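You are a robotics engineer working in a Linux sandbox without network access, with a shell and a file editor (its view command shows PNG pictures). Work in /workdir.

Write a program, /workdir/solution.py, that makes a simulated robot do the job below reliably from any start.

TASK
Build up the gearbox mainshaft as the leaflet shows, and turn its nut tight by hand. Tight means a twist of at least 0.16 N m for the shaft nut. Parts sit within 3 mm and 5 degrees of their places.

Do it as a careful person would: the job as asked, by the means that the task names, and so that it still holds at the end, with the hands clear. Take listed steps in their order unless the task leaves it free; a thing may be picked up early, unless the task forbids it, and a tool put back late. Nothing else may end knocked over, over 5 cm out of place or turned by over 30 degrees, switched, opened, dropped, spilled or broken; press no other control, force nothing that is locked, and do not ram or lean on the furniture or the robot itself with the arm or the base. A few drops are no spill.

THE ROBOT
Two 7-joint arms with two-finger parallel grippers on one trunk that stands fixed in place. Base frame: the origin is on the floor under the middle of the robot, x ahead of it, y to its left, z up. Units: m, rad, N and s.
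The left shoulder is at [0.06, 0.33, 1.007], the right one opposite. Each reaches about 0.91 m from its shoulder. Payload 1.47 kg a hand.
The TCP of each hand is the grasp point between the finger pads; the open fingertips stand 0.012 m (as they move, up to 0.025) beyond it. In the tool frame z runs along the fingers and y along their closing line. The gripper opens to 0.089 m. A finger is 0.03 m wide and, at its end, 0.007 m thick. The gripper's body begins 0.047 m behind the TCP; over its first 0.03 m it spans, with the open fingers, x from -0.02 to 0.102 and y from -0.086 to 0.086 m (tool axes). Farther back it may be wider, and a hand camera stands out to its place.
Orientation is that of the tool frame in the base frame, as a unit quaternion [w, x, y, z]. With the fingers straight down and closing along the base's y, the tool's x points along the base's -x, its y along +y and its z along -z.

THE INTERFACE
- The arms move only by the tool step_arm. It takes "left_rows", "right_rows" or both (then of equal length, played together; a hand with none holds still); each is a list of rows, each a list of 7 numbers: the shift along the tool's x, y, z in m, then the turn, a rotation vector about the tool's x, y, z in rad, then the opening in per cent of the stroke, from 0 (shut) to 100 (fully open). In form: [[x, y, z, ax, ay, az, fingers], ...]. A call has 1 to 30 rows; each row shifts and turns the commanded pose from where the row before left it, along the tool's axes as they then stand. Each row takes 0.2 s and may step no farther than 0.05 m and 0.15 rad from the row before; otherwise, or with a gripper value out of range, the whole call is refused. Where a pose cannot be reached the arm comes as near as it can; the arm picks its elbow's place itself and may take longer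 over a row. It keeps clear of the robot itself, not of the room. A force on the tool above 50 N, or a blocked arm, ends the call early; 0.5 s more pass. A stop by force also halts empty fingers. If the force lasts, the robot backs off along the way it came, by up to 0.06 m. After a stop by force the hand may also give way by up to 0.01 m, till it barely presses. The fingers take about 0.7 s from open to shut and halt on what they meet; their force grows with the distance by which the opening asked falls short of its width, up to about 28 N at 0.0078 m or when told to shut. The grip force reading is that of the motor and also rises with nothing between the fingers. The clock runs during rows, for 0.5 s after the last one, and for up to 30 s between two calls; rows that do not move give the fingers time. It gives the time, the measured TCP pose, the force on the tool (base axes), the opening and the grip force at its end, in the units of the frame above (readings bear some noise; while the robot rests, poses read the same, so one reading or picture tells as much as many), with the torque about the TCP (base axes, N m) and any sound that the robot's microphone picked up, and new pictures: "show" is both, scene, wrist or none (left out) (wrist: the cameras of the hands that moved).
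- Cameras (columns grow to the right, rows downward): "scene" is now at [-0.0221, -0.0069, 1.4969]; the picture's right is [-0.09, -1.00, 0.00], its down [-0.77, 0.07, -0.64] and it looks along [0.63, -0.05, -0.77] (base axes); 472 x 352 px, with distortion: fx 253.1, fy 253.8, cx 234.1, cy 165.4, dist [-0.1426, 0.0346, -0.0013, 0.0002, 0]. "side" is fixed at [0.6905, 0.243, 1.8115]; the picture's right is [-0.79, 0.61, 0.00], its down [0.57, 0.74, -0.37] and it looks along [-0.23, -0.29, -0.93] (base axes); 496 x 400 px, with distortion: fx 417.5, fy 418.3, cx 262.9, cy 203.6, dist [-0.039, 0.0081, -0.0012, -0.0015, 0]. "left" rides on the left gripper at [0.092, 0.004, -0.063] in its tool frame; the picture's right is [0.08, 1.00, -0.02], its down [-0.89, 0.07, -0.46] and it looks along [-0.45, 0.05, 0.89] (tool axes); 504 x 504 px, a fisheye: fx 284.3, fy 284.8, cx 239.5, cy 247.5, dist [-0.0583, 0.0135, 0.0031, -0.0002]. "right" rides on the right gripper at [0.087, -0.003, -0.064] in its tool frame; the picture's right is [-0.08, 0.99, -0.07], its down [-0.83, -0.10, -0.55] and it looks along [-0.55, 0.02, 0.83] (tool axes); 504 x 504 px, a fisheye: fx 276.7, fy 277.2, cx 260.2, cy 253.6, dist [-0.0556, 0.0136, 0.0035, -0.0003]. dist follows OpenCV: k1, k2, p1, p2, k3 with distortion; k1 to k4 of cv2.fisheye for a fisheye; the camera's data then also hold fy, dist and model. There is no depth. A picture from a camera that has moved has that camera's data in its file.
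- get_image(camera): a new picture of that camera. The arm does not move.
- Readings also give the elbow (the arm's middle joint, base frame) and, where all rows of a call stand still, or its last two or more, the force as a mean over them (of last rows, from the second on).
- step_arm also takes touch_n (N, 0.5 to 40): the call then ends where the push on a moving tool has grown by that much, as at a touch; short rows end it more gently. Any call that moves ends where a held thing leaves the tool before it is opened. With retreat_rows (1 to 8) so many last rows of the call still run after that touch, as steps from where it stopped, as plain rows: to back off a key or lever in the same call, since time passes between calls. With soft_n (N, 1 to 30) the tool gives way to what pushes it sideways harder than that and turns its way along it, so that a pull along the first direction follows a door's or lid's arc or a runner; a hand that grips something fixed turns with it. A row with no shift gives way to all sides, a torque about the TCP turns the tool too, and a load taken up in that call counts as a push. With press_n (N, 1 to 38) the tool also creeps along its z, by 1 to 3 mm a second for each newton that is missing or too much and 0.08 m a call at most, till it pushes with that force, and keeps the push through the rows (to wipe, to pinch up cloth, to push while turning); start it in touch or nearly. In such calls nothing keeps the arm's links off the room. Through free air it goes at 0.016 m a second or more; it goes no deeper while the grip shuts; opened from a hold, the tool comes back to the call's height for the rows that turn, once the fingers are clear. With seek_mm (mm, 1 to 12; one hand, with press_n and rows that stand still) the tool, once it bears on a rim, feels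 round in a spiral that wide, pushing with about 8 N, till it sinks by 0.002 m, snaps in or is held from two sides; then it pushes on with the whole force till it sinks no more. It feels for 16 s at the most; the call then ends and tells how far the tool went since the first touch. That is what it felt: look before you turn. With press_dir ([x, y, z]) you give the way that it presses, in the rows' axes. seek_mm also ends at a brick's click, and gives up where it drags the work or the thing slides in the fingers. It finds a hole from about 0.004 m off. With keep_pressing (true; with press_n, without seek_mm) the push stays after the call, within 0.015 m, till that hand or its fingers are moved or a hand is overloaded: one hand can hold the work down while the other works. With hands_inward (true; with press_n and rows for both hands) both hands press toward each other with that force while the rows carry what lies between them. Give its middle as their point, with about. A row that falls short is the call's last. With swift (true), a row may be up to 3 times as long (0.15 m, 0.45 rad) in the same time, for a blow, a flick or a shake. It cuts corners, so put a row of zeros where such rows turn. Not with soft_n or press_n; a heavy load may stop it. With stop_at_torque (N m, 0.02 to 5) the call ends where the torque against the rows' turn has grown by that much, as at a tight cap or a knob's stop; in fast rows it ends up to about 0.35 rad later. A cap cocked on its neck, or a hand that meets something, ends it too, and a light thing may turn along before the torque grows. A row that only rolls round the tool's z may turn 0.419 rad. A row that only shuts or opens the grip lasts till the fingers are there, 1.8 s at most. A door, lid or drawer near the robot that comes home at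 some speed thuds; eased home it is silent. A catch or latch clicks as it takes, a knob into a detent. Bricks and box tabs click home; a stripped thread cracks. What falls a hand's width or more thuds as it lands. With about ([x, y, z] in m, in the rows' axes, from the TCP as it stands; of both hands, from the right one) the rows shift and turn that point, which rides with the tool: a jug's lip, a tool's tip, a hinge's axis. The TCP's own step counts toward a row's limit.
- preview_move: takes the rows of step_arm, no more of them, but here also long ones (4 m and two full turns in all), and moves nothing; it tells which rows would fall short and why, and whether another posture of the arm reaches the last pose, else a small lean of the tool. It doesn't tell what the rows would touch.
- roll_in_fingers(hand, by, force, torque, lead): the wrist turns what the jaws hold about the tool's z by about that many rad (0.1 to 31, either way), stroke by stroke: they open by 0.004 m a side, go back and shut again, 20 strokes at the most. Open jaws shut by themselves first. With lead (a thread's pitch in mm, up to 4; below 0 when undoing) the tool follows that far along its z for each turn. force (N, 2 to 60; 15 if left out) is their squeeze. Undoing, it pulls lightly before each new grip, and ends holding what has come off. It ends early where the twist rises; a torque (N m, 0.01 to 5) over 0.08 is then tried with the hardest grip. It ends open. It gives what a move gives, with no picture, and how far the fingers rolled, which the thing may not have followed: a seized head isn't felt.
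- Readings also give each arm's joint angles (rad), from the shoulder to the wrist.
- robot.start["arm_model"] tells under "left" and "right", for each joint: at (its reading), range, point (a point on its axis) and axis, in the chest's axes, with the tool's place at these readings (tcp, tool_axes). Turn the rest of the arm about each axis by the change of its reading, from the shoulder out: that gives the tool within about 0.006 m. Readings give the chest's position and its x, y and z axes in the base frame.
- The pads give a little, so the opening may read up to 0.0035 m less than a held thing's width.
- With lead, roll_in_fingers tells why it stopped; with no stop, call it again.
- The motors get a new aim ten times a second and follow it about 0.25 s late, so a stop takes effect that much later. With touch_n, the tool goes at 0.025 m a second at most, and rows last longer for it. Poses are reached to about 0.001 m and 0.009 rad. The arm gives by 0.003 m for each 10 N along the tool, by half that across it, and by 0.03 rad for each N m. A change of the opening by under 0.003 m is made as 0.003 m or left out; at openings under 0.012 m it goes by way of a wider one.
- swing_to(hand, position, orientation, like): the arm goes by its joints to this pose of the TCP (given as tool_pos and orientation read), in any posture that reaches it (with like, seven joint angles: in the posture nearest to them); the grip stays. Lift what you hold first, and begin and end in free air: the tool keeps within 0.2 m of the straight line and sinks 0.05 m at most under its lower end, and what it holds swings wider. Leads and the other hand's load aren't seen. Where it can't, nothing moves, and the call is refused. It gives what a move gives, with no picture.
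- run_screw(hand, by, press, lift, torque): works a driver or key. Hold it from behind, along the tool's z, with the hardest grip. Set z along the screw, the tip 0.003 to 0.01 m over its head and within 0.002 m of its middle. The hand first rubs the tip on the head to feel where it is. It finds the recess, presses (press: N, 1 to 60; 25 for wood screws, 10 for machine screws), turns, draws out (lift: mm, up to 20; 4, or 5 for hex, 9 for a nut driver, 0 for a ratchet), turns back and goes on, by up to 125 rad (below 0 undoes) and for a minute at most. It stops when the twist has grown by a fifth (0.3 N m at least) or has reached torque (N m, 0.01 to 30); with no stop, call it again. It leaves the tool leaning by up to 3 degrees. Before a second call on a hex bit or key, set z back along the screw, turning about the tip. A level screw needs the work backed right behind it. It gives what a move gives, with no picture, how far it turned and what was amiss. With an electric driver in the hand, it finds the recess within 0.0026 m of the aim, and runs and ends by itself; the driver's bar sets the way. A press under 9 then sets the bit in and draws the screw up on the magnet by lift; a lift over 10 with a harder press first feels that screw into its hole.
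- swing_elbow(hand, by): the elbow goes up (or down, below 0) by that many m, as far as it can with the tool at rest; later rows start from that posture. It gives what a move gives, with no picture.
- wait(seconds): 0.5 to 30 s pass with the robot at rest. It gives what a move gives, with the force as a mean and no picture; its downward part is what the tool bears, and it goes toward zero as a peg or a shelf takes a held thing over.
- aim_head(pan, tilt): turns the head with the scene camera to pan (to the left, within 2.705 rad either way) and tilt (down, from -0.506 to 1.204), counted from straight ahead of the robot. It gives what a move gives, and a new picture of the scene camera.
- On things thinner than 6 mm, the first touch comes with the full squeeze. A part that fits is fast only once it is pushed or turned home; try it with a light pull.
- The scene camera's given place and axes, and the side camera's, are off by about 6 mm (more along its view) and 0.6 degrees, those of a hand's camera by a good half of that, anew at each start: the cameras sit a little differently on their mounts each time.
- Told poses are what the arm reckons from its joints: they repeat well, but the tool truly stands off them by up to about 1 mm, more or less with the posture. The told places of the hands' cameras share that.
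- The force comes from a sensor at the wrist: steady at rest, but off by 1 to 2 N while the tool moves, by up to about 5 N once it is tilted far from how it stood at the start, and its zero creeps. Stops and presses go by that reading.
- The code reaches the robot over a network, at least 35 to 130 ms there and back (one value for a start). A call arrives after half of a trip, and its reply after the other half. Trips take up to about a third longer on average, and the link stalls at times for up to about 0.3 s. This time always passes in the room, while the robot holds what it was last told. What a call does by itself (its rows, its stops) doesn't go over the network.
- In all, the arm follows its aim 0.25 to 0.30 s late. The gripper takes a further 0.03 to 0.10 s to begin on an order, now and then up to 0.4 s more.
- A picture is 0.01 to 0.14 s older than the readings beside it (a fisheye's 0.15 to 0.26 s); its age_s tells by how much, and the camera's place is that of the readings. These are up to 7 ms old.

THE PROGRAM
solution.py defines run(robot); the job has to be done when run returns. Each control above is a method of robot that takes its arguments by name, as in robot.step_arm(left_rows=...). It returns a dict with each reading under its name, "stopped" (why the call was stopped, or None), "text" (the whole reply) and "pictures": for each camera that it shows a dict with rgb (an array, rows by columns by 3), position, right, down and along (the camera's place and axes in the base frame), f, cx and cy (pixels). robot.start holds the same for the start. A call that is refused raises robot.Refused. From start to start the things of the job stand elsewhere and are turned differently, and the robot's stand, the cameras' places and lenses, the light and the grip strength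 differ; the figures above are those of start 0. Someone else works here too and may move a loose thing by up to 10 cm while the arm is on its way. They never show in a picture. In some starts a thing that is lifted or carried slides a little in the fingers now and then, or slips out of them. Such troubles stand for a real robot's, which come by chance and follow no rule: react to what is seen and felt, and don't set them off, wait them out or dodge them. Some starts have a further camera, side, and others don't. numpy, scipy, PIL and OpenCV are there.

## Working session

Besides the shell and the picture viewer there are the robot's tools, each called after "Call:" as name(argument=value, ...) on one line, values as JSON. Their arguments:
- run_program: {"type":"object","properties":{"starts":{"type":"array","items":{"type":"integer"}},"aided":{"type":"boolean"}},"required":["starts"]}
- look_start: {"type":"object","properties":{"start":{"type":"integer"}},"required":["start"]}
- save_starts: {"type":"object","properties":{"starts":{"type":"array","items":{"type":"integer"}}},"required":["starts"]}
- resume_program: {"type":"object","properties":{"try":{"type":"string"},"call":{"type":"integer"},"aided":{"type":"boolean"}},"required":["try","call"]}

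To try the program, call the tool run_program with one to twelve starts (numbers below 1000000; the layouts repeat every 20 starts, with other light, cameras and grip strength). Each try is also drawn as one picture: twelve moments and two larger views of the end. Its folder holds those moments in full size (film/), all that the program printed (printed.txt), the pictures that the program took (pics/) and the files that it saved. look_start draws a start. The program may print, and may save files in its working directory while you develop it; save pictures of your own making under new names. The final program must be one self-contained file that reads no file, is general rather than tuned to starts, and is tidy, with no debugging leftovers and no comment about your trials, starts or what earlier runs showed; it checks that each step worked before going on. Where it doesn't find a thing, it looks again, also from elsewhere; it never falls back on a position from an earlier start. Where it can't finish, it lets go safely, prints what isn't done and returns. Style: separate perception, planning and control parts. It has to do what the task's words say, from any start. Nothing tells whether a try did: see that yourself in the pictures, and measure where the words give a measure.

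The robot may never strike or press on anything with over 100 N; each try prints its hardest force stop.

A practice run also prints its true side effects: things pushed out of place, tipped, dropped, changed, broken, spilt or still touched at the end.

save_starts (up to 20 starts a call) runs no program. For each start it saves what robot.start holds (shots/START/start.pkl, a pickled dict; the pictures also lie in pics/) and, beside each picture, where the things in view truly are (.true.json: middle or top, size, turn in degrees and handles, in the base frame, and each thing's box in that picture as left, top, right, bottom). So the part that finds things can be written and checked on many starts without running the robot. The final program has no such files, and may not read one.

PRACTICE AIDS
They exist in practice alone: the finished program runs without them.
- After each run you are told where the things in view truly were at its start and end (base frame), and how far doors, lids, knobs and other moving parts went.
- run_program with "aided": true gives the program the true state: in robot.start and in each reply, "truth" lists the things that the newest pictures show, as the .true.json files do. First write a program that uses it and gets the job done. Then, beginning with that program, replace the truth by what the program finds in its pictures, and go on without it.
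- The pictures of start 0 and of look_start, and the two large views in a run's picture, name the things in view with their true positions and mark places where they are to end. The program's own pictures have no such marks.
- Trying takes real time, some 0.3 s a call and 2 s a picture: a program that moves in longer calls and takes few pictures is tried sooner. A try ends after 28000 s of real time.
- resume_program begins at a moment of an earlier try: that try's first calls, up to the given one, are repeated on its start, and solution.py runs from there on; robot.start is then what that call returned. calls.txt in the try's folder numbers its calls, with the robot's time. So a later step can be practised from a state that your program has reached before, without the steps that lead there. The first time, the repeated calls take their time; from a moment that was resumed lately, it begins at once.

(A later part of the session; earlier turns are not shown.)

```bash
cd /workdir && ls && ls src dev && cat build.sh && wc -l src/*.py && cat src/a_model.py src/a_shapes.py
```

```text
build.sh
dev
m.png
pics
runs
shots
solution.py
src
start0
dev:
S.py
a.png
b.png
b_camera_with_sift.txt
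ba.py
base.py
cache_012_start2.pkl
cache_013_start0.pkl
cache_013_start15.pkl
cache_013_start16.pkl
cache_013_start18.pkl
cache_013_start4.pkl
cache_013_start6.pkl
cache_014_start101.pkl
cache_014_start103.pkl
cache_014_start105.pkl
cache_014_start107.pkl
cache_014_start108.pkl
cache_014_start109.pkl
cache_014_start110.pkl
cache_014_start111.pkl
cache_014_start112.pkl
cache_014_start113.pkl
cache_014_start114.pkl
cache_014_start117.pkl
cache_016_start108.pkl
cache_016_start112.pkl
cache_016_start113.pkl
cache_016_start114.pkl
cache_016_start119.pkl
cal0_left.npy
cal0_right.npy
calls.py
conf.pkl
data.py
debug.py
e1.py
e2.py
e3.py
e4.py
ef.py
ev.py
hough.pkl
j1.py
j2.py
j3.py
kin.py
mont.py
o.png
pm.py
res.pkl
scenes0.png
scenes1.png
st.py
stands.pkl
sum.py
t1.py
t10.py
t11.py
t12.py
t13.py
t14.py
t15.py
t16.py
t17.py
t18.py
t19.py
t2.py
t20.py
t21.py
t22.py
t23.py
t24.py
t25.py
t26.py
t27.py
t28.py
t29.py
t3.py
t30.py
t31.py
t32.py
t33.py
t4.py
t5.py
t6.py
t7.py
t8.py
t9.py
viz.py

src:
a_model.py
a_shapes.py
b_camera.py
c_fit.py
d_find.py
e_cal.py
m_plan.py
p_control.py
x_job.py
#!/bin/bash
# usage: build.sh [extra files]  (with extras: a practice build that keeps the #D lines)
cd /workdir
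if [ $# -gt 0 ]; then cat src/[a-y]*.py "$@" > solution.py; else cat src/[a-y]*.py | grep -v '#D$' > solution.py; fi
python -c "import ast;ast.parse(open('solution.py').read())"
  104 src/a_model.py
  181 src/a_shapes.py
  166 src/b_camera.py
   65 src/c_fit.py
   92 src/d_find.py
   30 src/e_cal.py
  241 src/m_plan.py
  122 src/p_control.py
  222 src/x_job.py
 1223 total
"""Builds up the gearbox mainshaft in the leaflet's order and turns its nut tight.

Sections: models (shapes of the parts, the stand and the hand), perception, planning,
control, and the job that ties them together.  Metres, radians and newtons throughout.
"""
import functools
import itertools
from dataclasses import dataclass, field, replace

import cv2
import numpy as np
from scipy.optimize import least_squares, linear_sum_assignment
from scipy.spatial import KDTree
from scipy.spatial.transform import Rotation

# ======================================================================================
# Models
# ======================================================================================

MM = 0.001
UP = np.array([0.0, 0.0, 1.0])
SIDES = {"left": 1.0, "right": -1.0}
BENCH_HEIGHT = 0.74     # only to begin the search; the true height is measured
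STROKE = 0.089          # widest opening of a hand
PALM = 0.047            # from the TCP back to the gripper's body
PAD = 0.015             # half the width of a finger


def turn(vector):
    return Rotation.from_rotvec(vector).as_matrix()


def turn_vector(matrix):
    return Rotation.from_matrix(matrix).as_rotvec()


def unit(vectors):
    return vectors / np.linalg.norm(vectors, axis=-1, keepdims=True)


def apart(a, b):
    """Distance in the ground plan."""
    return np.linalg.norm((np.asarray(a)[..., :2] - np.asarray(b)[..., :2]), axis=-1)


def attitude(heading, lean=0.0):
    """Tool axes with the fingers down, leaning toward the heading, the camera behind."""
    return turn(heading * UP) @ turn([0.0, -lean, 0.0]) @ np.diag([-1.0, 1.0, -1.0])


def finger_reach(opening):
    """How far the fingertips stand beyond the TCP; they swing on 55 mm links."""
    return np.sqrt(0.055 ** 2 - (opening / 2 - 0.009) ** 2) - 0.030


@dataclass(frozen=True, eq=False)
class Pose:
    at: np.ndarray
    axes: np.ndarray = field(default_factory=lambda: np.eye(3))

    def __matmul__(self, other):
        return Pose(self.outer(other.at), self.axes @ other.axes)

    def inverse(self):
        return Pose(-self.at @ self.axes, self.axes.T)

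    def outer(self, points):
        return self.at + np.asarray(points) @ self.axes.T

    def inner(self, points):
        return (np.asarray(points) - self.at) @ self.axes

    def shifted(self, by):
        return Pose(self.at + by, self.axes)

    def at_height(self, z):
        return self.shifted((z - self.at[2]) * UP)

    def steps_to(self, goal, stride, swing=0.14):
        """Evenly spaced poses on the straight way to the goal, ending with it."""
        way, twist = goal.at - self.at, turn_vector(self.axes.T @ goal.axes)
        count = int(max(np.linalg.norm(way) / stride, np.linalg.norm(twist) / swing)) + 1
        return [Pose(self.at + way * i / count, self.axes @ turn(twist * i / count))
                for i in range(1, count + 1)]


FINGER_EDGES = np.array([[(-14.1, 0, -33), (-14.1, 0, -5)], [(-11.5, 0, -1.7), (11.5, 0, -1.7)],
                         [(14.5, 3, -0.7), (14.5, 6.5, -0.7)], [(14.5, 7.8, -2), (14.5, 7.8, -15)],
                         [(9, 13, -17), (9, 13, -34)]]) * MM     # from the middle of a pad's end
CAMERA_BOXES = np.array([[(0.070, -0.022, -0.100), (0.103, 0.022, -0.058)],
                         [(0.030, -0.022, -0.150), (0.114, 0.022, -0.078)]])


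def hand_boxes(opening):
    """Lowest and highest corners, in tool axes, of boxes round fingers, links and body."""
    gap, tip = opening / 2, finger_reach(opening)
    boxes = [[(-0.020, -0.052, -0.075), (0.030, 0.052, -PALM)],
             [(-0.038, -0.052, -0.290), (0.038, 0.052, -0.075)]]
    for side in (1, -1):
        for thick, back, front in ((0.008, 0.012, 0.0), (0.015, 0.045, 0.012), (0.042, 0.09, 0.045)):
            boxes.append([(-PAD, side * gap, tip - back), (PAD, side * (gap + thick), tip - front)])
    return np.sort(np.array(boxes), axis=1)


def circle(radius, height, count):
    """Points and tangents of a level circle round the origin."""
    angle = np.arange(count) * 2 * np.pi / count
    outward = np.stack([np.cos(angle), np.sin(angle), 0 * angle], -1)
    return radius * outward + height * UP, np.cross(UP, outward)


STEEL, BRASS, RED, BLUE = (0.04, 0.16), (0.0, 0.55), (0.38, 0.6), (-0.07, -0.45)


class Shape:
    """A turned part, given in mm at nominal size with heights from its lower face.

    bore: radius of its hole.  hold: height of the fingertips when they grip it.
    drums: (radius, bottom, top) of the cylinders that make up its body.
    rims: (radius, height) of the circles that show as edges in a picture.
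    tint: redness and warmth of its top face against the bench.
    teeth: how many it has, and (radius, height) of the circle that runs through them.
    upright: for a part that lies on its wrong face, its shape the right way up.
    """

    def __init__(self, name, bore, hold, drums, rims, tint=STEEL, teeth=0, pitch_circle=(0, 0), upright=None):
        self.name, self.tint, self.teeth, self.upright = name, tint, teeth, upright or self
        self.bore, self.hold = bore * MM, hold * MM
        self.drums = np.array(drums, float) * MM
        self.rims, self.pitch_circle = np.array(rims) * MM, np.array(pitch_circle) * MM
        self.radius = self.drums[:, 0].max()
        self.height = self.drums[:, 2].max()

    def hides(self, points, eye, slack=1.0 * MM):
        """Which points the body covers for an eye, all in the shape's own frame."""
        rays = eye - points + 1e-12
        nearest = -(points * rays)[..., :2].sum(-1) / (rays ** 2)[..., :2].sum(-1)
        hidden = np.zeros(points.shape[:-1], bool)
        for radius, bottom, top in self.drums:
            ends = [(z - points[..., 2]) / rays[..., 2] for z in (bottom, top - slack)]
            enter, leave = np.clip(np.sort(ends, axis=0), 0.0, 1.0)
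            radii = [apart(points, -rays * t[..., None])
                     for t in (enter, leave, np.clip(nearest, enter, leave))]
            hidden |= ((leave > enter) & (np.min(radii, 0) < radius - slack)
                       & (np.max(radii, 0) > self.bore + slack))
        return hidden

    def outline(self, eye):
        """Points and tangents of the edges that an eye sees."""
        pieces = [circle(radius, height, 36) for radius, height in self.rims]
        if self.teeth:
            points, tangents = circle(*self.pitch_circle, 2 * self.teeth + 1)
            pieces.append((points, np.cross(tangents, UP)))
        across = unit(np.cross(UP, eye))
        for (radius, bottom, top), side in itertools.product(self.drums, (1, -1)):
            heights = np.arange(bottom + 2 * MM, top - MM, 3 * MM)[:, None]
            pieces.append((side * radius * across + heights * UP, UP + 0 * heights))
        points, tangents = (np.vstack(column) for column in zip(*pieces))
        seen = ~self.hides(points, eye)
        return points[seen], tangents[seen]


LARGE_BEARING = Shape("large bearing", 12, 1, [(25, 0, 14.45)],
                      [(12.2, 13.2), (15.8, 14.4), (21.3, 14.4), (25, 13.9), (25, 0.3)], RED)
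LARGE_GEAR = Shape("large gear", 12, 1, [(38, 0, 13.5), (24.5, 13.5, 21.5), (17, 21.5, 25.35)],
                   [(12.3, 23.8), (17.3, 25), (17.2, 21.8), (38.3, 0)], STEEL, 38, (36.7, 12.8))
RING = Shape("synchro ring", 17.7, 0.7, [(25, 0, 4), (23.5, 4, 7.95)],
             [(17.7, 6.8), (23.8, 7.4), (18.2, 0.7)], BRASS)
HUB = Shape("synchro hub", 12, 1.5,
            [(17, 0, 4), (28, 4, 7.5), (25, 7.5, 16.5), (28, 16.5, 20), (17, 20, 23.85)],
            [(12.1, 22.5), (17, 23.3), (16.8, 20.4), (28.2, 19.4), (27.6, 16.8), (27.6, 7.7), (27.4, 5)])
MEDIUM_GEAR = Shape("medium gear", 12, 7, [(17, 0, 4), (23, 4, 8), (27.7, 8, 21.45)],
                    [(12.1, 19.8), (13.2, 21.4)], STEEL, 28, (26.5, 20.9))
SPACER = Shape("bronze spacer", 12, 1.5, [(16.8, 0, 11.65)], [(12.3, 10), (16.8, 10.8), (16.9, 0), (12.1, 1)], BRASS)
SMALL_GEAR = Shape("small gear", 9.7, 1.5, [(22.3, 0, 13.55)], [(9.9, 12), (11, 13.5)], STEEL, 21, (21, 13.2))
SMALL_BEARING = Shape("small bearing", 9.7, 1.5, [(20.2, 0, 11.65)],
                      [(9.8, 10), (11.8, 11.7), (17.2, 11.6), (20.3, 10.6), (20.4, 0.3)], BLUE)
NUT = Shape("shaft nut", 9.5, 3, [(17, 0, 12.6)], [(9.8, 11), (9.5, 1), (17.2, 12)], STEEL, 8, (16.3, 12.4))
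UPTURNED = (
    Shape("large gear", 12, 10, [(17, 0, 3.85), (24.5, 3.85, 11.85), (38, 11.85, 25.35)],
          [(12.1, 23.7), (13.2, 25.3)], STEEL, 38, (36.7, 24.8), upright=LARGE_GEAR),
    Shape("medium gear", 12, 1, [(27.7, 0, 13.45), (23, 13.45, 17.45), (17, 17.45, 21.45)],
          [(12.3, 19.9), (17.3, 21.1), (17.2, 17.9)], STEEL, 28, (26.5, 12.9), upright=MEDIUM_GEAR),
    Shape("synchro ring", 17.7, 0.7, [(23.5, 0, 4), (25, 4, 7.95)],
          [(17.7, 6.8), (18.2, 0.7)], BRASS, 30, (24.4, 7.5), upright=RING))
SHAFT = Shape("shaft", 0, 0, [(28.5, 7, 23), (16, 23, 29.2), (11.8, 29.2, 121), (9.3, 121, 148), (9, 148, 161.3)],
              [(28.8, 23.5), (16.4, 27.2), (11.8, 28.5), (11.9, 120.8), (9.4, 124.5), (9.1, 147.7), (8.5, 161.2)])
SHAFT_END = Shape("shaft end", 0, 0, [(11.8, 100, 121), *SHAFT.drums[3:] / MM], SHAFT.rims[3:] / MM)
COLLAR = 29.2 * MM      # over the bench: the seat of the first part
BOSS = 3.9 * MM         # a synchro ring sinks this far over the boss of the part below it
THREAD = 6.3 * MM       # the nut meets its thread this far over its seat
PITCH = 1.5 * MM
PLATE = np.array([47, 58, 12]) * MM
LEAFLET_SLOPE = 0.945
LEAFLET_ORDER = (LARGE_BEARING, LARGE_GEAR, RING, HUB, RING, MEDIUM_GEAR, SPACER, SMALL_GEAR,
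                 SMALL_BEARING, NUT)


@dataclass(frozen=True, eq=False)
class Thing:
    """A shape at its true size, with the pose of the middle of its lower face."""
    shape: Shape
    pose: Pose
    scale: float = 1.0

    @property
    def at(self):
        return self.pose.at

    @property
    def radius(self):
        return self.shape.radius * self.scale

    @property
    def height(self):
        return self.shape.height * self.scale

    @property
    def tilt(self):
        return np.arccos(np.clip(self.pose.axes[2, 2], -1.0, 1.0))

    @property
    def lowest(self):
        drums = self.shape.drums * self.scale
        return self.at[2] + (drums[:, 1:] * np.cos(self.tilt) - drums[:, :1] * np.sin(self.tilt)).min()

    def moved(self, by):
        return replace(self, pose=by @ self.pose)

    def hides(self, points, eye):
        return self.shape.hides(self.pose.inner(points) / self.scale, self.pose.inner(eye) / self.scale)

    def outline(self, eye):
        points, tangents = self.shape.outline(self.pose.inner(eye) / self.scale)
        return self.pose.outer(points * self.scale), tangents @ self.pose.axes.T

    def skin(self):
        """Points all over its outer wall."""
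        return self.pose.outer(self.scale * np.vstack(
            [circle(radius, height, int(radius / MM))[0] for radius, bottom, top in self.shape.drums
             for height in np.arange(top, bottom, -radius / 2)]))


@dataclass
class Bench:
    """What is known of the workplace."""
    plate: Pose
    leaflet: np.ndarray
    shaft: Thing
    loose: list = field(default_factory=list)
    stack: list = field(default_factory=list)

    @property
    def height(self):
        return self.shaft.at[2]

    @property
    def built(self):
        return [self.shaft, *self.stack]

    @property
    def wanted(self):
        """The shapes that have yet to go on, in their order."""
        return LEAFLET_ORDER[len(self.stack):]

    def on_shaft(self, part):
        return apart(part.at, self.shaft.at) < 8 * MM

    def seated(self, shape):
        """The shape as it would sit on top of the stack."""
        rise = COLLAR + sum(part.shape.height for part in self.stack if part.shape is not RING)
        rise -= BOSS if shape is RING else 0.0
        return Thing(shape, self.shaft.pose.shifted(rise * self.shaft.scale * UP), self.shaft.scale)

    def obstacles(self, without=None):
        """Points on everything that stands up from the bench."""
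        plate = PLATE * list(itertools.product(np.linspace(-1, 1, 17), np.linspace(-1, 1, 21), [1.0]))
        things = [thing for thing in self.built + self.loose if thing is not without]
        return np.vstack([self.plate.outer(plate), self.leaflet, *(t.skin() for t in things)])

    def room(self, spots, part):
        """How far the part would stay from all else if it lay at each of the spots."""
        return KDTree(self.obstacles(without=part)[:, :2]).query(spots[..., :2])[0] - part.radius
```

```bash
cd /workdir && cat src/m_plan.py src/p_control.py
```

```text
# ======================================================================================
# Planning
# ======================================================================================

CRUISE = 0.215          # TCP height over the bench that clears the shaft with any part held
SPARE = 14 * MM         # how much wider than a part the fingers open for it
DRAG = 60 * MM          # how far a part is drawn out of a tight place
HEADINGS = np.arange(-np.pi, np.pi, np.pi / 18)
LEANS = (0.0, 0.3, 0.63)
TOPPLE = -1.3           # the lean that tips a part, taken at full lean, past its edge
EASY_JOINTS = np.array([(-2.8, 2.8), (-1.8, 1.8), (-2.8, 2.8), (0.65, 2.75), (-2.0, 2.0), (0.3, 2.9), (-2.85, 2.85)])


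class Arm:
    """Kinematics of one arm: which ways it can go, and in how easy a posture."""

    def __init__(self, start, side):
        model = start["arm_model"][side]
        chest = Pose(np.array(start["chest position"]), np.array(start["chest axes"]).T)
        self.side, self.sign = side, SIDES[side]
        self.zero, self.limits = np.array(model["at"]), np.array(model["range"])
        self.pivots = chest.outer(model["point"])
        self.hinges = unit(np.array(model["axis"]) @ chest.axes.T)
        self.tool = chest @ Pose(np.array(model["tcp"]), np.array(model["tool_axes"]).T)
        self.home = Pose(np.array([0.34, 0.55 * self.sign, 1.06]), attitude(1.3 * self.sign))
        self.home_joints = self.follow(np.array([[-0.5, -0.4, 0.0, 2.1, 0.0, 1.3, -2.4]]), [[self.home] * 6])[0][0]

    def _forward(self, joints):
        turns = turn((self.hinges * (joints - self.zero)[..., None]).reshape(-1, 3))
        axes, shift, pivots, hinges = np.eye(3)[None], np.zeros((len(joints), 3)), [], []
        for pivot, hinge, step in zip(self.pivots, self.hinges, turns.reshape(-1, 7, 3, 3).swapaxes(0, 1)):
            pivots.append(axes @ pivot + shift)
            axes = axes @ step
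            hinges.append(axes @ hinge)
            shift = pivots[-1] - axes @ pivot
        return axes @ self.tool.at + shift, axes @ self.tool.axes, np.stack(pivots, 1), np.stack(hinges, 1)

    def follow(self, joints, ways):
        """Joints at the ends of equally long ways, and the least margin met on each, in rad."""
        joints, ease = np.broadcast_to(joints, (len(ways), 7)), np.inf
        for poses in zip(*ways):
            places, attitudes = np.array([p.at for p in poses]), np.array([p.axes for p in poses])
            for _ in range(3):
                at, axes, pivots, hinges = self._forward(joints)
                error = np.hstack([places - at, turn_vector(attitudes @ axes.swapaxes(1, 2))])
                rates = np.dstack([np.cross(hinges, at[:, None] - pivots), hinges])
                step = rates @ np.linalg.solve(rates.swapaxes(1, 2) @ rates + 1e-5 * np.eye(6), error[..., None])
                joints = joints + np.clip(step[..., 0], -0.5, 0.5)
            margins = np.minimum(joints - EASY_JOINTS[:, 0], EASY_JOINTS[:, 1] - joints).min(1)
            off_shoulder = 5 * (apart(pivots[:, 5], pivots[:, 0]) - 0.18)
            off_other_arm = 3 * (0.27 + self.sign * np.array([at[:, 1], pivots[:, 5, 1]])).min(0)
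            arrived = np.where(np.linalg.norm(error, axis=1) < 0.005, 1.0, -1.0)
            ease = np.minimum(ease, np.min([margins, off_shoulder, off_other_arm, arrived], 0))
        return joints, ease

    def _bearing(self, pose):
        """Heading and lean; the heading counts from the last joint's gap, facing the shoulder."""
        heading = np.arctan2(-pose.axes[0, 1], pose.axes[1, 1])
        outward = np.arctan2(*(pose.at - self.pivots[0])[1::-1])
        return (outward + (heading - outward) % (self.sign * 2 * np.pi),
                np.arctan2(-pose.axes[2, 0], -pose.axes[2, 2]))

    def across(self, start, goal, count=None):
        """Poses on the straight way, with the wrist turning the way round that it can."""
        ends = np.array([[*pose.at, *self._bearing(pose)] for pose in (start, goal)])
        change = ends[1] - ends[0]
        count = count or int(max(np.linalg.norm(change[:3]) / 0.03, np.linalg.norm(change[3:]) / 0.13)) + 1
        return [Pose(row[:3], attitude(*row[3:])) for row in np.linspace(*ends, count + 1)[1:]]


def vantage(arm, joints, start, spot, twist, lean):
    """A pose for a look at the bench: at the spot, or as near to it as the arm gets with ease."""
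    outward = unit((spot - arm.pivots[0]) * [1, 1, 0])
    axes = attitude(np.arctan2(outward[1], outward[0]) + arm.sign * twist, lean)
    poses = [Pose(spot - retreat * outward, axes) for retreat in np.arange(0.0, 0.3, 0.02)]
    ease = arm.follow(joints, [arm.across(start, pose, 14) for pose in poses])[1]
    return poses[np.argmax(np.minimum(ease, 0.05).round(2))]


def poke(place, heading, lean, opening, offset):
    """The tool's pose with the fingers' lowest corner at an offset (ahead, left, up) from a place."""
    axes = attitude(heading, lean)
    return Pose(place + turn(heading * UP) @ offset - axes @ [np.copysign(PAD, lean), 0.0, finger_reach(opening)], axes)


def grasp(part, heading, lean):
    """The tool's pose that holds a part.  At full lean the shaft passes in front of the palm."""
    past_palm = 16 * MM + 35 * MM * np.cos(lean) - (PALM + finger_reach(2 * part.radius - MM)) * np.sin(lean)
    ahead = np.interp(lean, LEANS, [PAD, min(0.6 * part.height, 9 * MM), max(past_palm, 2 * MM)])
    return poke(part.at, heading, lean, 2 * part.radius - MM, [-ahead, 0.0, part.shape.hold])


def hook(part, heading, lean):
    """The tool's pose with a corner of the shut fingers in the mouth of a part's bore."""
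    return poke(part.pose.outer(part.height * UP), heading, lean, 0.0, -3 * MM * UP)


def setting(held, spot, heading, lean):
    """The tool's pose that stands a held part, at whatever tilt it then has, on a spot."""
    tool = Pose(np.zeros(3), attitude(heading, lean))
    part = held.moved(tool)
    return tool.shifted(spot - [*part.at[:2], part.lowest])


def clearance(tool, opening, obstacles):
    """Least distance between the hand and any of the points, counted up to 20 mm."""
    boxes = np.vstack([hand_boxes(min(opening, STROKE)), CAMERA_BOXES])
    points = tool.inner(obstacles)
    points = points[((points > boxes.min((0, 1)) - 20 * MM) & (points < boxes.max((0, 1)) + 20 * MM)).all(1), None]
    outside = np.maximum(np.maximum(boxes[:, 0] - points, points - boxes[:, 1]), 0.0)
    return np.linalg.norm(outside, axis=-1).min(initial=20 * MM)


@dataclass(frozen=True)
class Stance:
    """A way for a hand to stand at a place, with its pose and joints straight above."""
    heading: float
    lean: float
    tool: Pose
    above: Pose
    joints: np.ndarray
    cost: float


@dataclass(frozen=True)
class Carry:
    """How one hand brings a part to its target: held, or dragged over the bench."""
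    side: str
    pick: Stance
    put: Stance
    target: Thing
    cost: float
    dragged: bool = False


def strain(ease):
    return max(0.0, 1 - ease / 0.15)


def easy_stances(arm, pose_for, lean, opening, obstacles, cruise):
    """The best few stances among pose_for(heading, lean): roomy, near and easy on the joints."""
    tools = [pose_for(heading, lean) for heading in HEADINGS]
    options = [(heading, tool, tool.at_height(cruise), room) for heading, tool in zip(HEADINGS, tools)
               if (room := clearance(tool, opening, obstacles)) > 2.5 * MM]
    if not options:
        return []
    joints, ease = arm.follow(arm.home_joints, [arm.across(arm.home, above, 14) for _, _, above, _ in options])
    ease = np.minimum(ease, arm.follow(joints, [arm.across(above, tool, 4) for _, tool, above, _ in options])[1])
    stances = [Stance(heading, lean, tool, above, angles,
                      max(0.0, 1 - room / (10 * MM)) + strain(margin) + 0.05 * abs(angles[6] - arm.home_joints[6])
                      + max(0.0, apart(tool.at, arm.pivots[0]) - 0.55))
               for (heading, tool, above, room), angles, margin in zip(options, joints, ease) if margin > 0]
    return sorted(stances, key=lambda stance: stance.cost)[:8]


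def join_stances(arm, pairs, target):
    """The carries between those pairs of stances that the arm can go."""
    if not pairs:
        return []
    ways = [arm.across(pick.above, put.above, 14) + arm.across(put.above, put.tool, 4) for pick, put in pairs]
    joints, ease = arm.follow([pick.joints for pick, _ in pairs], ways)
    return [Carry(arm.side, pick, put, target,
                  abs(pick.lean) + pick.cost + put.cost + strain(margin) + 0.1 * abs(angles[6] - pick.joints[6]))
            for (pick, put), angles, margin in zip(pairs, joints, ease) if margin > 0]


def cheapest(carries):
    return min(carries, key=lambda carry: carry.cost, default=None)


def plan_carry(arms, bench, part, target, topple=False):
    """The best way to bring a part to its target in one grip; None if there is none.

    With topple it arrives on its edge, tilted so far that it falls onto its other face.
    """
    onto_shaft = bench.on_shaft(target)
    opening, cruise = 2 * part.radius + SPARE, bench.height + CRUISE
    obstacles = bench.obstacles(without=part)
    beneath = (apart(obstacles, target.at) < 45 * MM) & (obstacles[:, 2] < target.at[2] + 5 * MM) & onto_shaft
    leans = LEANS[-1:] if topple else LEANS[:1] if onto_shaft and part.shape is NUT else LEANS
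    carries = []
    for lean, arm in itertools.product(leans, arms):
        if any(carry.cost < lean for carry in carries):
            break
        held = part.moved(grasp(part, 0.0, lean).inverse())
        puts = easy_stances(arm, functools.partial(setting, held, target.at), TOPPLE if topple else lean,
                            opening, obstacles[~beneath], cruise)
        if bench.on_shaft(part):
            carries += join_stances(arm, list(zip(puts, puts)), target)
        elif puts:
            picks = easy_stances(arm, functools.partial(grasp, part), lean, opening, obstacles, cruise)
            carries += join_stances(arm, list(itertools.product(picks, puts)), target)
    return cheapest(carries)


def free_spots(bench, part):
    """Places on the bench where the part could lie, the roomiest and most central first."""
    spots = bench.plate.outer(ground_plan([-0.04, 0.0, 0.0], (0.075, 0.33), 0.03).reshape(-1, 3))
    room = bench.room(spots, part)
    order = np.argsort(0.1 * abs(spots[:, 1]) - np.minimum(room, 0.06))
    return [Thing(part.shape, Pose(spots[i]), part.scale) for i in order if room[i] > 15 * MM]


def plan_drag(arms, bench, part):
    """The best way to draw a part by its bore to where it has more room."""
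    start = part.pose.at_height(bench.height).at
    shifts = np.linspace(0.2, 1.0, 5)[:, None] * circle(DRAG, 0.0, 24)[0][:, None]
    room = np.minimum(bench.room(start + shifts, part), 30 * MM)
    inside = bench.plate.inner(start + shifts[:, -1])[:, 0] > -0.16
    for way in sorted(np.flatnonzero(inside), key=lambda way: -room[way].mean() - room[way].min())[:4]:
        swept = (bench.obstacles(without=part) - np.linspace(0, shifts[way, -1], 4)[:, None]).reshape(-1, 3)
        target = Thing(part.shape, Pose(start + shifts[way, -1]), part.scale)
        drags = [Carry(arm.side, stance, stance, target, 5 + stance.cost, dragged=True)
                 for arm, lean in itertools.product(arms, (0.55, -0.55))
                 for stance in easy_stances(arm, functools.partial(hook, part), lean, 0.0, swept, bench.height + CRUISE)]
        if drags:
            return cheapest(drags)
    return None


def plan_step(arms, bench, part):
    """The part's next move: to the shaft, onto its right face, or to a better place for these."""
    def direct(bench, part):
        if part.shape is part.shape.upright:
            return plan_carry(arms, bench, part, bench.seated(part.shape))
        return next(filter(None, (plan_carry(arms, bench, part, spot, topple=True)
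                                  for spot in free_spots(bench, part)[:12:2])), None)

    def relay():
        rest = replace(bench, loose=[other for other in bench.loose if other is not part])
        for spot in free_spots(bench, part)[:24:2]:
            carry = plan_carry(arms, bench, part, spot)
            if carry and direct(rest, spot):
                return replace(carry, cost=carry.cost + 2)
        return None

    if bench.on_shaft(part):
        return direct(bench, part)
    return part.tilt < 0.1 and (direct(bench, part) or relay()) or plan_drag(arms, bench, part)


# ======================================================================================
# Control
# ======================================================================================


class Trouble(Exception):
    """A step did not work."""


class Slipped(Trouble):
    """The held part left the fingers."""


class Hand:
    """Moves one hand, keeps track of its commanded pose and checks what it is told."""

    def __init__(self, robot, side):
        self.robot, self.side = robot, side
        self.arm = Arm(robot.start, side)
        self._take(robot.start)
        self.aim, self.asked_opening = self.pose, self.opening
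        self.holding = False
        self.lens = shift_lens(Pose(np.zeros(3)), [View(robot.start["pictures"][side], self.pose, self.opening)])

    def _take(self, reply):
        def read(name):
            return np.array(reply[f"{self.side}_{name}"], float)

        self.reply = reply
        self.pose = Pose(read("tool_pos"), Rotation.from_quat(np.roll(read("orientation"), -1)).as_matrix())
        self.force, self.torque = read("contact_force"), read("wrist_torque")
        self.joints, self.opening = read("joint angles"), float(read("grip_width"))

    def _call(self, control, **arguments):
        """Use a control that leaves the commanded pose where the hand ends."""
        try:
            self._take(control(**arguments))
        except self.robot.Refused as refusal:
            return f"refused: {refusal}"
        self.aim = self.pose
        if self.holding and self.opening < 5 * MM:
            self.holding = False
            raise Slipped("it slipped out of the fingers")
        return self.reply["stopped"]

    def _play(self, poses, **options):
        """Go through the poses, one to a row; gives the reason if it was stopped."""
        fingers = float(np.clip(100 * self.asked_opening / STROKE, 0, 100))
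        for first in range(0, len(poses), 30):
            way = [self.aim] + poses[first:first + 30]
            steps = [a.inverse() @ b for a, b in zip(way, way[1:])]
            rows = [[*step.at.tolist(), *turn_vector(step.axes).tolist(), fingers] for step in steps]
            stopped = self._call(self.robot.step_arm, **{f"{self.side}_rows": rows}, **options)
            if stopped:
                return stopped
            if "press_n" not in options:
                lag = way[-1].inverse() @ self.pose
                twist = turn_vector(lag.axes)
                if np.linalg.norm(lag.at) > 6 * MM or np.linalg.norm(twist) > 0.04:
                    return "out of reach"
                self.aim = way[-1] @ Pose(0.4 * lag.at, turn(0.4 * twist))
        return None

    def move(self, poses):
        """Go through free air."""
        stopped = self._play(poses)
        if stopped:
            raise Trouble(f"the {self.side} hand did not arrive ({stopped})")

    def travel(self, goal):
        self.move(self.arm.across(self.aim, goal))

    def go_home(self):
        """From above the work to the robot's side, into the posture that plans start from."""
        home = self.arm.home
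        self._play(self.arm.across(self.aim, home))
        if abs(self.joints - self.arm.home_joints).max() > 0.1:
            self._call(self.robot.swing_to, hand=self.side, position=home.at.tolist(),
                       orientation=np.roll(Rotation.from_matrix(home.axes).as_quat(), 1).tolist(),
                       like=self.arm.home_joints.tolist())

    def view(self):
        """The picture of the last reply, from where the camera truly sits."""
        return View(self.reply["pictures"][self.side], self.pose, self.opening).correct(self.lens)

    def look(self):
        self._play([self.aim], show="wrist")
        return self.view()

    def go_straight(self, goal, stride=0.03):
        self.move(self.aim.steps_to(goal, stride))

    def feel_down(self, height, force=4.0, stride=3 * MM):
        """Sink to that TCP height; tells whether something was touched before."""
        line = self.aim
        stopped = self._play(line.steps_to(line.at_height(height), stride), touch_n=force)
        if stopped and "row's line" in stopped:
            self.aim = line.at_height(self.pose.at[2])
        return bool(stopped)

    def seek(self, width, force=6.0):
        """Feel round in a spiral till the held part sinks."""
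        self._play([self.aim] * 2, press_n=force, seek_mm=width / MM, press_dir=(-UP @ self.aim.axes).tolist())

    def open(self, width):
        self.holding, self.asked_opening = False, min(width, STROKE)
        self._play([self.aim])

    def shut(self):
        self.asked_opening = 0.0
        self._play([self.aim] * 2)
        self.holding = self.opening > 5 * MM

    def screw(self, angle, torque):
        """Roll the nut in the fingers; gives how far, and whether that torque stopped it."""
        self.holding = False
        stopped = self._call(self.robot.roll_in_fingers, hand=self.side, by=angle,
                             lead=float(np.copysign(PITCH / MM, angle)), torque=torque)
        self.asked_opening = self.opening
        return self.reply.get("fingers rolled", 0.0), "rose to the torque" in (stopped or "")
```

```bash
cd /workdir && cat src/x_job.py dev/debug.py
```

```text
# ======================================================================================
# The job
# ======================================================================================

TIGHT = 0.26            # N m, with a margin over the 0.16 that count as tight
ATTEMPTS = 8            # carries that one part may take
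OVER_BENCH = ((0.05, 0.40, 0.5, 0.0), (-0.08, 0.36, 0.5, 0.0), (-0.06, 0.20, 0.5, 0.0))
OVER_SHAFT = ((0.0, 0.0, 0.5, 0.45), (0.0, 0.0, 1.2, 0.2), (0.0, 0.0, 1.9, 0.0))
ELSEWHERE = ((-0.05, 0.50, 1.2, 0.0), (0.10, 0.36, 1.9, 0.0), (-0.14, 0.25, 1.5, 0.0), (-0.14, 0.05, 1.2, 0.0))


class Job:
    def __init__(self, robot):
        self.robot = robot
        self.hands = {side: Hand(robot, side) for side in SIDES}
        self.bench = None
        self.offsets = {}

    @property
    def cruise(self):
        return self.bench.height + CRUISE

    def tour(self, plate, stations):
        """Each hand's pictures from the stations: (x, y) from the stand, twist and lean."""
        views = {side: [] for side in SIDES}
        for side, hand in self.hands.items():
            for x, y, twist, lean in stations:
                spot = plate.outer([x, y * SIDES[side], CRUISE])
                hand.travel(vantage(hand.arm, hand.joints, hand.aim, spot, twist, lean))
                views[side].append(hand.look())
            hand.go_home()
        return views

    def measure(self, plate):
        """Survey the bench round the plate, true up the cameras by it, and map it."""
        seen = self.tour(plate.at_height(BENCH_HEIGHT), OVER_BENCH + OVER_SHAFT)
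        views = sum(seen.values(), [])
        rough = find_bench(views, plate.at)
        if rough:
            for side, hand in self.hands.items():
                hand.lens = turn_lens(hand.lens, seen[side], rough)
                for view in seen[side]:
                    view.correct(hand.lens)
            self.bench = find_bench(views, plate.at) or rough
            self.offsets = {side: shaft_offset(seen[side][-len(OVER_SHAFT):], self.bench) for side in SIDES}
            print("shaft", self.bench.shaft.at * 1e3, self.bench.shaft.scale, {s: o * 1e3 for s, o in self.offsets.items()}, len(self.bench.loose))  #D
        return views

    def explore(self):
        """Find the stand and the parts."""
        views = [View(self.robot.start["pictures"]["scene"]), *(hand.view() for hand in self.hands.values())]
        for hand in self.hands.values():
            hand.go_home()
        for pan in (0.0, 0.4, -0.4, 0.0):
            near = spot_stand(views)
            plate = None if near is None else find_plate(views, near)
            if plate:
                views = self.measure(plate)
            if self.bench:
                break
            views.append(View(self.robot.aim_head(pan=pan, tilt=0.9)["pictures"]["scene"]))
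        else:
            raise Trouble("the stand was not found")
        if len(self.bench.loose) < len(LEAFLET_ORDER):
            self.take_stock()

    def take_stock(self):
        """Find the wanted parts anew, from more places if one is missing."""
        bench = self.bench
        views = sum(self.tour(bench.plate, OVER_BENCH + OVER_SHAFT).values(), [])
        bench.loose = find_loose(views, bench)
        if [part.shape for part in bench.loose].count(bench.wanted[0]) < bench.wanted.count(bench.wanted[0]):
            bench.loose += find_threaded([view for view in views if apart(view.tool.at, bench.shaft.at) < 0.1], bench)
        if len(bench.loose) < len(bench.wanted):
            views += sum(self.tour(bench.plate, ELSEWHERE).values(), [])
            bench.loose = find_loose(views, bench) + list(filter(bench.on_shaft, bench.loose))
        print("stock", len(bench.loose), "of", len(bench.wanted))  #D

    def choose(self):
        """The next part and how to carry it; one that is on the shaft already goes first."""
        bench, arms = self.bench, [hand.arm for hand in self.hands.values()]
        parts = [part for part in bench.loose if part.shape is bench.wanted[0]]
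        plans = [(part, plan_step(arms, bench, part)) for part in list(filter(bench.on_shaft, parts)) or parts]
        plans = [(part, carry) for part, carry in plans if carry]
        if not plans:
            raise Trouble("it is out of reach" if parts else "it was not found")
        return min(plans, key=lambda plan: plan[1].cost)

    def pick(self, hand, part, carry):
        """Close in on a part with looks on the way and grip it; gives it as it is held."""
        hand.asked_opening = 2 * part.radius + SPARE
        hand.travel(grasp(part, carry.pick_heading, carry.lean).at_height(self.cruise))
        views = []
        for rise, reach in ((0.09, 9 * MM), (0.035, 0.0)):
            hand.go_straight(grasp(part, carry.pick_heading, carry.lean).shifted(rise * UP))
            views.append(hand.look())
            old = part  #D
            part = fit(part, views, (MM, MM, 0.0 if reach else 0.7 * MM), reach=reach, screens=self.bench.built)[0]
            rating = identify(part, views[-1:], self.bench)
            report("near", hand, part, (part.at - old.at) * 1e3, "like", rating[1], apart(rating[0].at, part.at) * 1e3)  #D
            if rating[1] < 0.2 or apart(rating[0].at, part.at) > 6 * MM:
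                raise Trouble("it is no longer where it was")
        tool = grasp(part, carry.pick_heading, carry.lean)
        hand.go_straight(tool.at_height(hand.aim.at[2]))
        hand.feel_down(tool.at[2], stride=5 * MM)
        if hand.pose.at[2] > tool.at[2] + 3 * MM:
            raise Trouble("the fingers met something")
        hand.shut()
        report("shut", hand, part, "w", (hand.opening - 2 * part.radius) * 1e3, inhand(hand, part))  #D
        if abs(hand.opening - 2 * part.radius) > 3 * MM:
            hand.open(2 * part.radius + SPARE)
            raise Trouble("the fingers did not close on it")
        return replace(part, pose=Pose(hand.pose.inner(part.at) * [1, 0, 1], hand.pose.axes.T))

    def thread(self, hand, height, always_seek):
        """Lower the held part along the shaft till it rests with the TCP at that height."""
        hanging, sought = hand.force, False
        for _ in range(16):
            before = hand.pose.at[2]
            if not hand.feel_down(height - 4 * MM):
                raise Trouble("it met no seat")
            gap, push = hand.pose.at[2] - height, hand.force - hanging
            print("      gap %.1f" % (gap * 1e3), "F", push)  #D
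            if gap < (2.5 * MM if sought else 1.5 * MM) and (sought or not always_seek):
                return
            sought = gap < 1.5 * MM or before - hand.pose.at[2] < MM
            if sought:
                hand.seek(4 * MM)
                print("      seek %.1f" % ((hand.pose.at[2] - height) * 1e3), "F", hand.force - hanging)  #D
            elif np.linalg.norm(push[:2]) > 1.0:
                hand.go_straight(hand.aim.shifted(push * [1, 1, 0] * 0.17 * MM))
        raise Trouble("it jammed on the shaft")

    def tighten(self, hand):
        """Run the nut down its thread till the full twist turns it no more."""
        for _ in range(6):
            rolled, resisted = hand.screw(31.0, TIGHT)
            if resisted and rolled < 0.3:
                return
        raise Trouble("it did not get tight")

    def put_on(self, hand, held, carry):
        """Bring the held part over the shaft, seat it, let go and see that it sits."""
        bench, seat = self.bench, carry.target
        axes = attitude(carry.put_heading, carry.lean)
        tool = Pose(seat.at + self.offsets[hand.side] - axes @ held.at, axes)
        if not bench.on_shaft(hand.pose @ held.pose):
            hand.go_straight(hand.aim.at_height(self.cruise))
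            hand.travel(tool.at_height(self.cruise))
            hand.go_straight(tool.shifted((bench.height + bench.shaft.height + 6 * MM - seat.at[2]) * UP), 0.015)
            part = replace(held, pose=hand.pose @ held.pose)  #D
            report("over", hand, part, inhand(hand, part), "shaft", overshaft(hand, part, bench, self.offsets[hand.side]))  #D
        self.thread(hand, tool.at[2] + (THREAD if seat.shape is NUT else 0.0), always_seek=seat.shape is RING)
        print("    end", (hand.pose.at - tool.at) @ turn(carry.put_heading * UP) * 1e3)  #D
        if seat.shape is NUT:
            self.tighten(hand)
        hand.open(2 * seat.radius + SPARE)
        hand.go_straight(hand.aim.shifted(0.035 * UP))
        expected = replace(seat, pose=seat.pose.shifted(self.offsets[hand.side]))
        view = hand.look()
        part, support = fit(expected, [view], (0.0, 0.0, 2 * MM), tilt=0.03, screens=bench.built)
        report("seat", hand, seat, (part.at - expected.at) * 1e3, "tilt", np.degrees(np.arccos(part.pose.axes[2, 2])), support, likeness(part, view, support))  #D
        bench.stack.append(seat)

    def lay_down(self, hand, held, spot, heading, lean):
        axes = attitude(heading, lean)
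        tool = Pose(spot.at - axes @ held.at, axes)
        hand.go_straight(hand.aim.at_height(self.cruise), 0.015)
        hand.travel(tool.at_height(self.cruise))
        hand.go_straight(tool.shifted(0.04 * UP))
        hand.feel_down(tool.at[2] - 3 * MM)
        hand.open(2 * held.radius + SPARE)

    def withdraw(self, hand):
        if hand.aim.at[2] < self.cruise:
            hand.go_straight(hand.aim.at_height(self.cruise))
        hand.go_home()

    def advance(self):
        """One carry: the next part goes onto the shaft, or to a spot on its way there."""
        part, carry = self.choose()
        hand = self.hands[carry.side]
        print("=====", part.shape.name, carry.side, carry.lean, round(carry.pick_heading, 2), round(carry.put_heading, 2), "cost %.2f" % carry.cost, "" if self.bench.on_shaft(carry.target) else "RELAY", "call", len(SPY.log))  #D
        try:
            held = self.pick(hand, part, carry)
            self.bench.loose.remove(part)
            if self.bench.on_shaft(carry.target):
                self.put_on(hand, held, carry)
            else:
                self.lay_down(hand, held, carry.target, carry.put_heading, carry.lean)
                self.bench.loose.append(carry.target)
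        except Trouble:
            if hand.holding and not self.bench.on_shaft(part):
                self.lay_down(hand, held, part, carry.pick_heading, carry.lean)
            hand.open(2 * part.radius + SPARE)
            raise
        finally:
            self.withdraw(hand)

    def build(self):
        self.explore()
        for count, shape in enumerate(LEAFLET_ORDER, 1):
            for _ in range(ATTEMPTS):
                try:
                    self.advance()
                except Trouble as trouble:
                    print(f"{shape.name}: {trouble}; looking again")
                    self.take_stock()
                if len(self.bench.stack) == count:
                    break
            else:
                raise Trouble(f"the {shape.name} could not be fitted")


def run(robot):
    job = Job(robot)
    try:
        job.build()
        print("The mainshaft is built up and its nut is tight.")
    except Trouble as trouble:
        wanted = job.bench.wanted if job.bench else LEAFLET_ORDER
        print(f"Stopped: {trouble}. Not done: {', '.join(shape.name for shape in wanted)}.")


# ---- practice wrapper
import pickle as _pk, traceback as _tb, time as _tm
class _Spy:
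    def __init__(s, robot):
        s._r = robot; s.start = robot.start; s.Refused = robot.Refused; s.log = [("start", {}, robot.start)]
    def __getattr__(s, name):
        f = getattr(s._r, name)
        def g(**kw):
            r = f(**kw); s.log.append((name, kw, r))
            if r.get("stopped") and "as much as was asked" not in r["stopped"]: print("      [%d %.0fs] %s" % (len(s.log) - 1, r.get("clock", 0), r["stopped"][:110]), r.get("fingers rolled", ""))
            elif "fingers rolled" in r: print("      [%d] rolled" % (len(s.log) - 1), r["fingers rolled"])
            if "sound" in r["text"] or "heard" in r["text"]: print("      [%d]" % (len(s.log) - 1), [l for l in r["text"].split("\n") if "sound" in l or "heard" in l])
            return r
        return g
_run = run
_out = open("out.txt", "w"); _print = print
def print(*a):
    _print(*[round(float(x), 2) if isinstance(x, (float, np.floating)) else x for x in a], file=_out, flush=True)
    if isinstance(a[0], str) and ("looking again" in a[0] or a[0].startswith(("Stopped", "The main"))): _print(*a)
np.set_printoptions(precision=1, suppress=True, linewidth=170)
def _H(hand): return turn(hand.arm._bearing(hand.pose)[0] * UP)
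def report(tag, hand, part, *more):
    e = part.pose.outer(part.height / 2 * UP)
    t = min([t for t in hand.reply.get("truth") or [] if t["name"] == part.shape.name], key=lambda t: np.linalg.norm(t["centre"] - e), default=None)
    print("    %s[%d]" % (tag, len(SPY.log) - 1), *(["TRUE", (t["centre"] - e) @ _H(hand) * 1e3, t["tilt"], "|"] if t else []), *more)
def inhand(hand, part):
    v = hand.look(); a, s = fit(part, [v], np.full(3, 1.5 * MM), tilt=0.03)
    return "inhand %s %s %.2f" % ((a.at - part.at) @ _H(hand) * 1e3, np.degrees(turn_vector(a.pose.axes @ part.pose.axes.T) @ _H(hand))[:2], s)
def overshaft(hand, part, bench, off):
    sh = replace(bench.shaft, shape=SHAFT_END, pose=bench.shaft.pose.shifted(off)); a, s = fit(sh, [hand.view()], (MM, MM, 0), screens=[part, *bench.stack])
    return "%s %.2f" % ((a.at - sh.at) @ _H(hand) * 1e3, s)
def run(robot):
    global SPY
    SPY = _Spy(robot)
    try: _run(SPY)
    except Exception: _print(_tb.format_exc()[-900:])
    print("calls", len(SPY.log), "clock", [l[2]["clock"] for l in SPY.log if "clock" in l[2]][-1], "cpu", round(_tm.process_time()))
    _pk.dump(SPY.log, open("log.pkl", "wb"))
```

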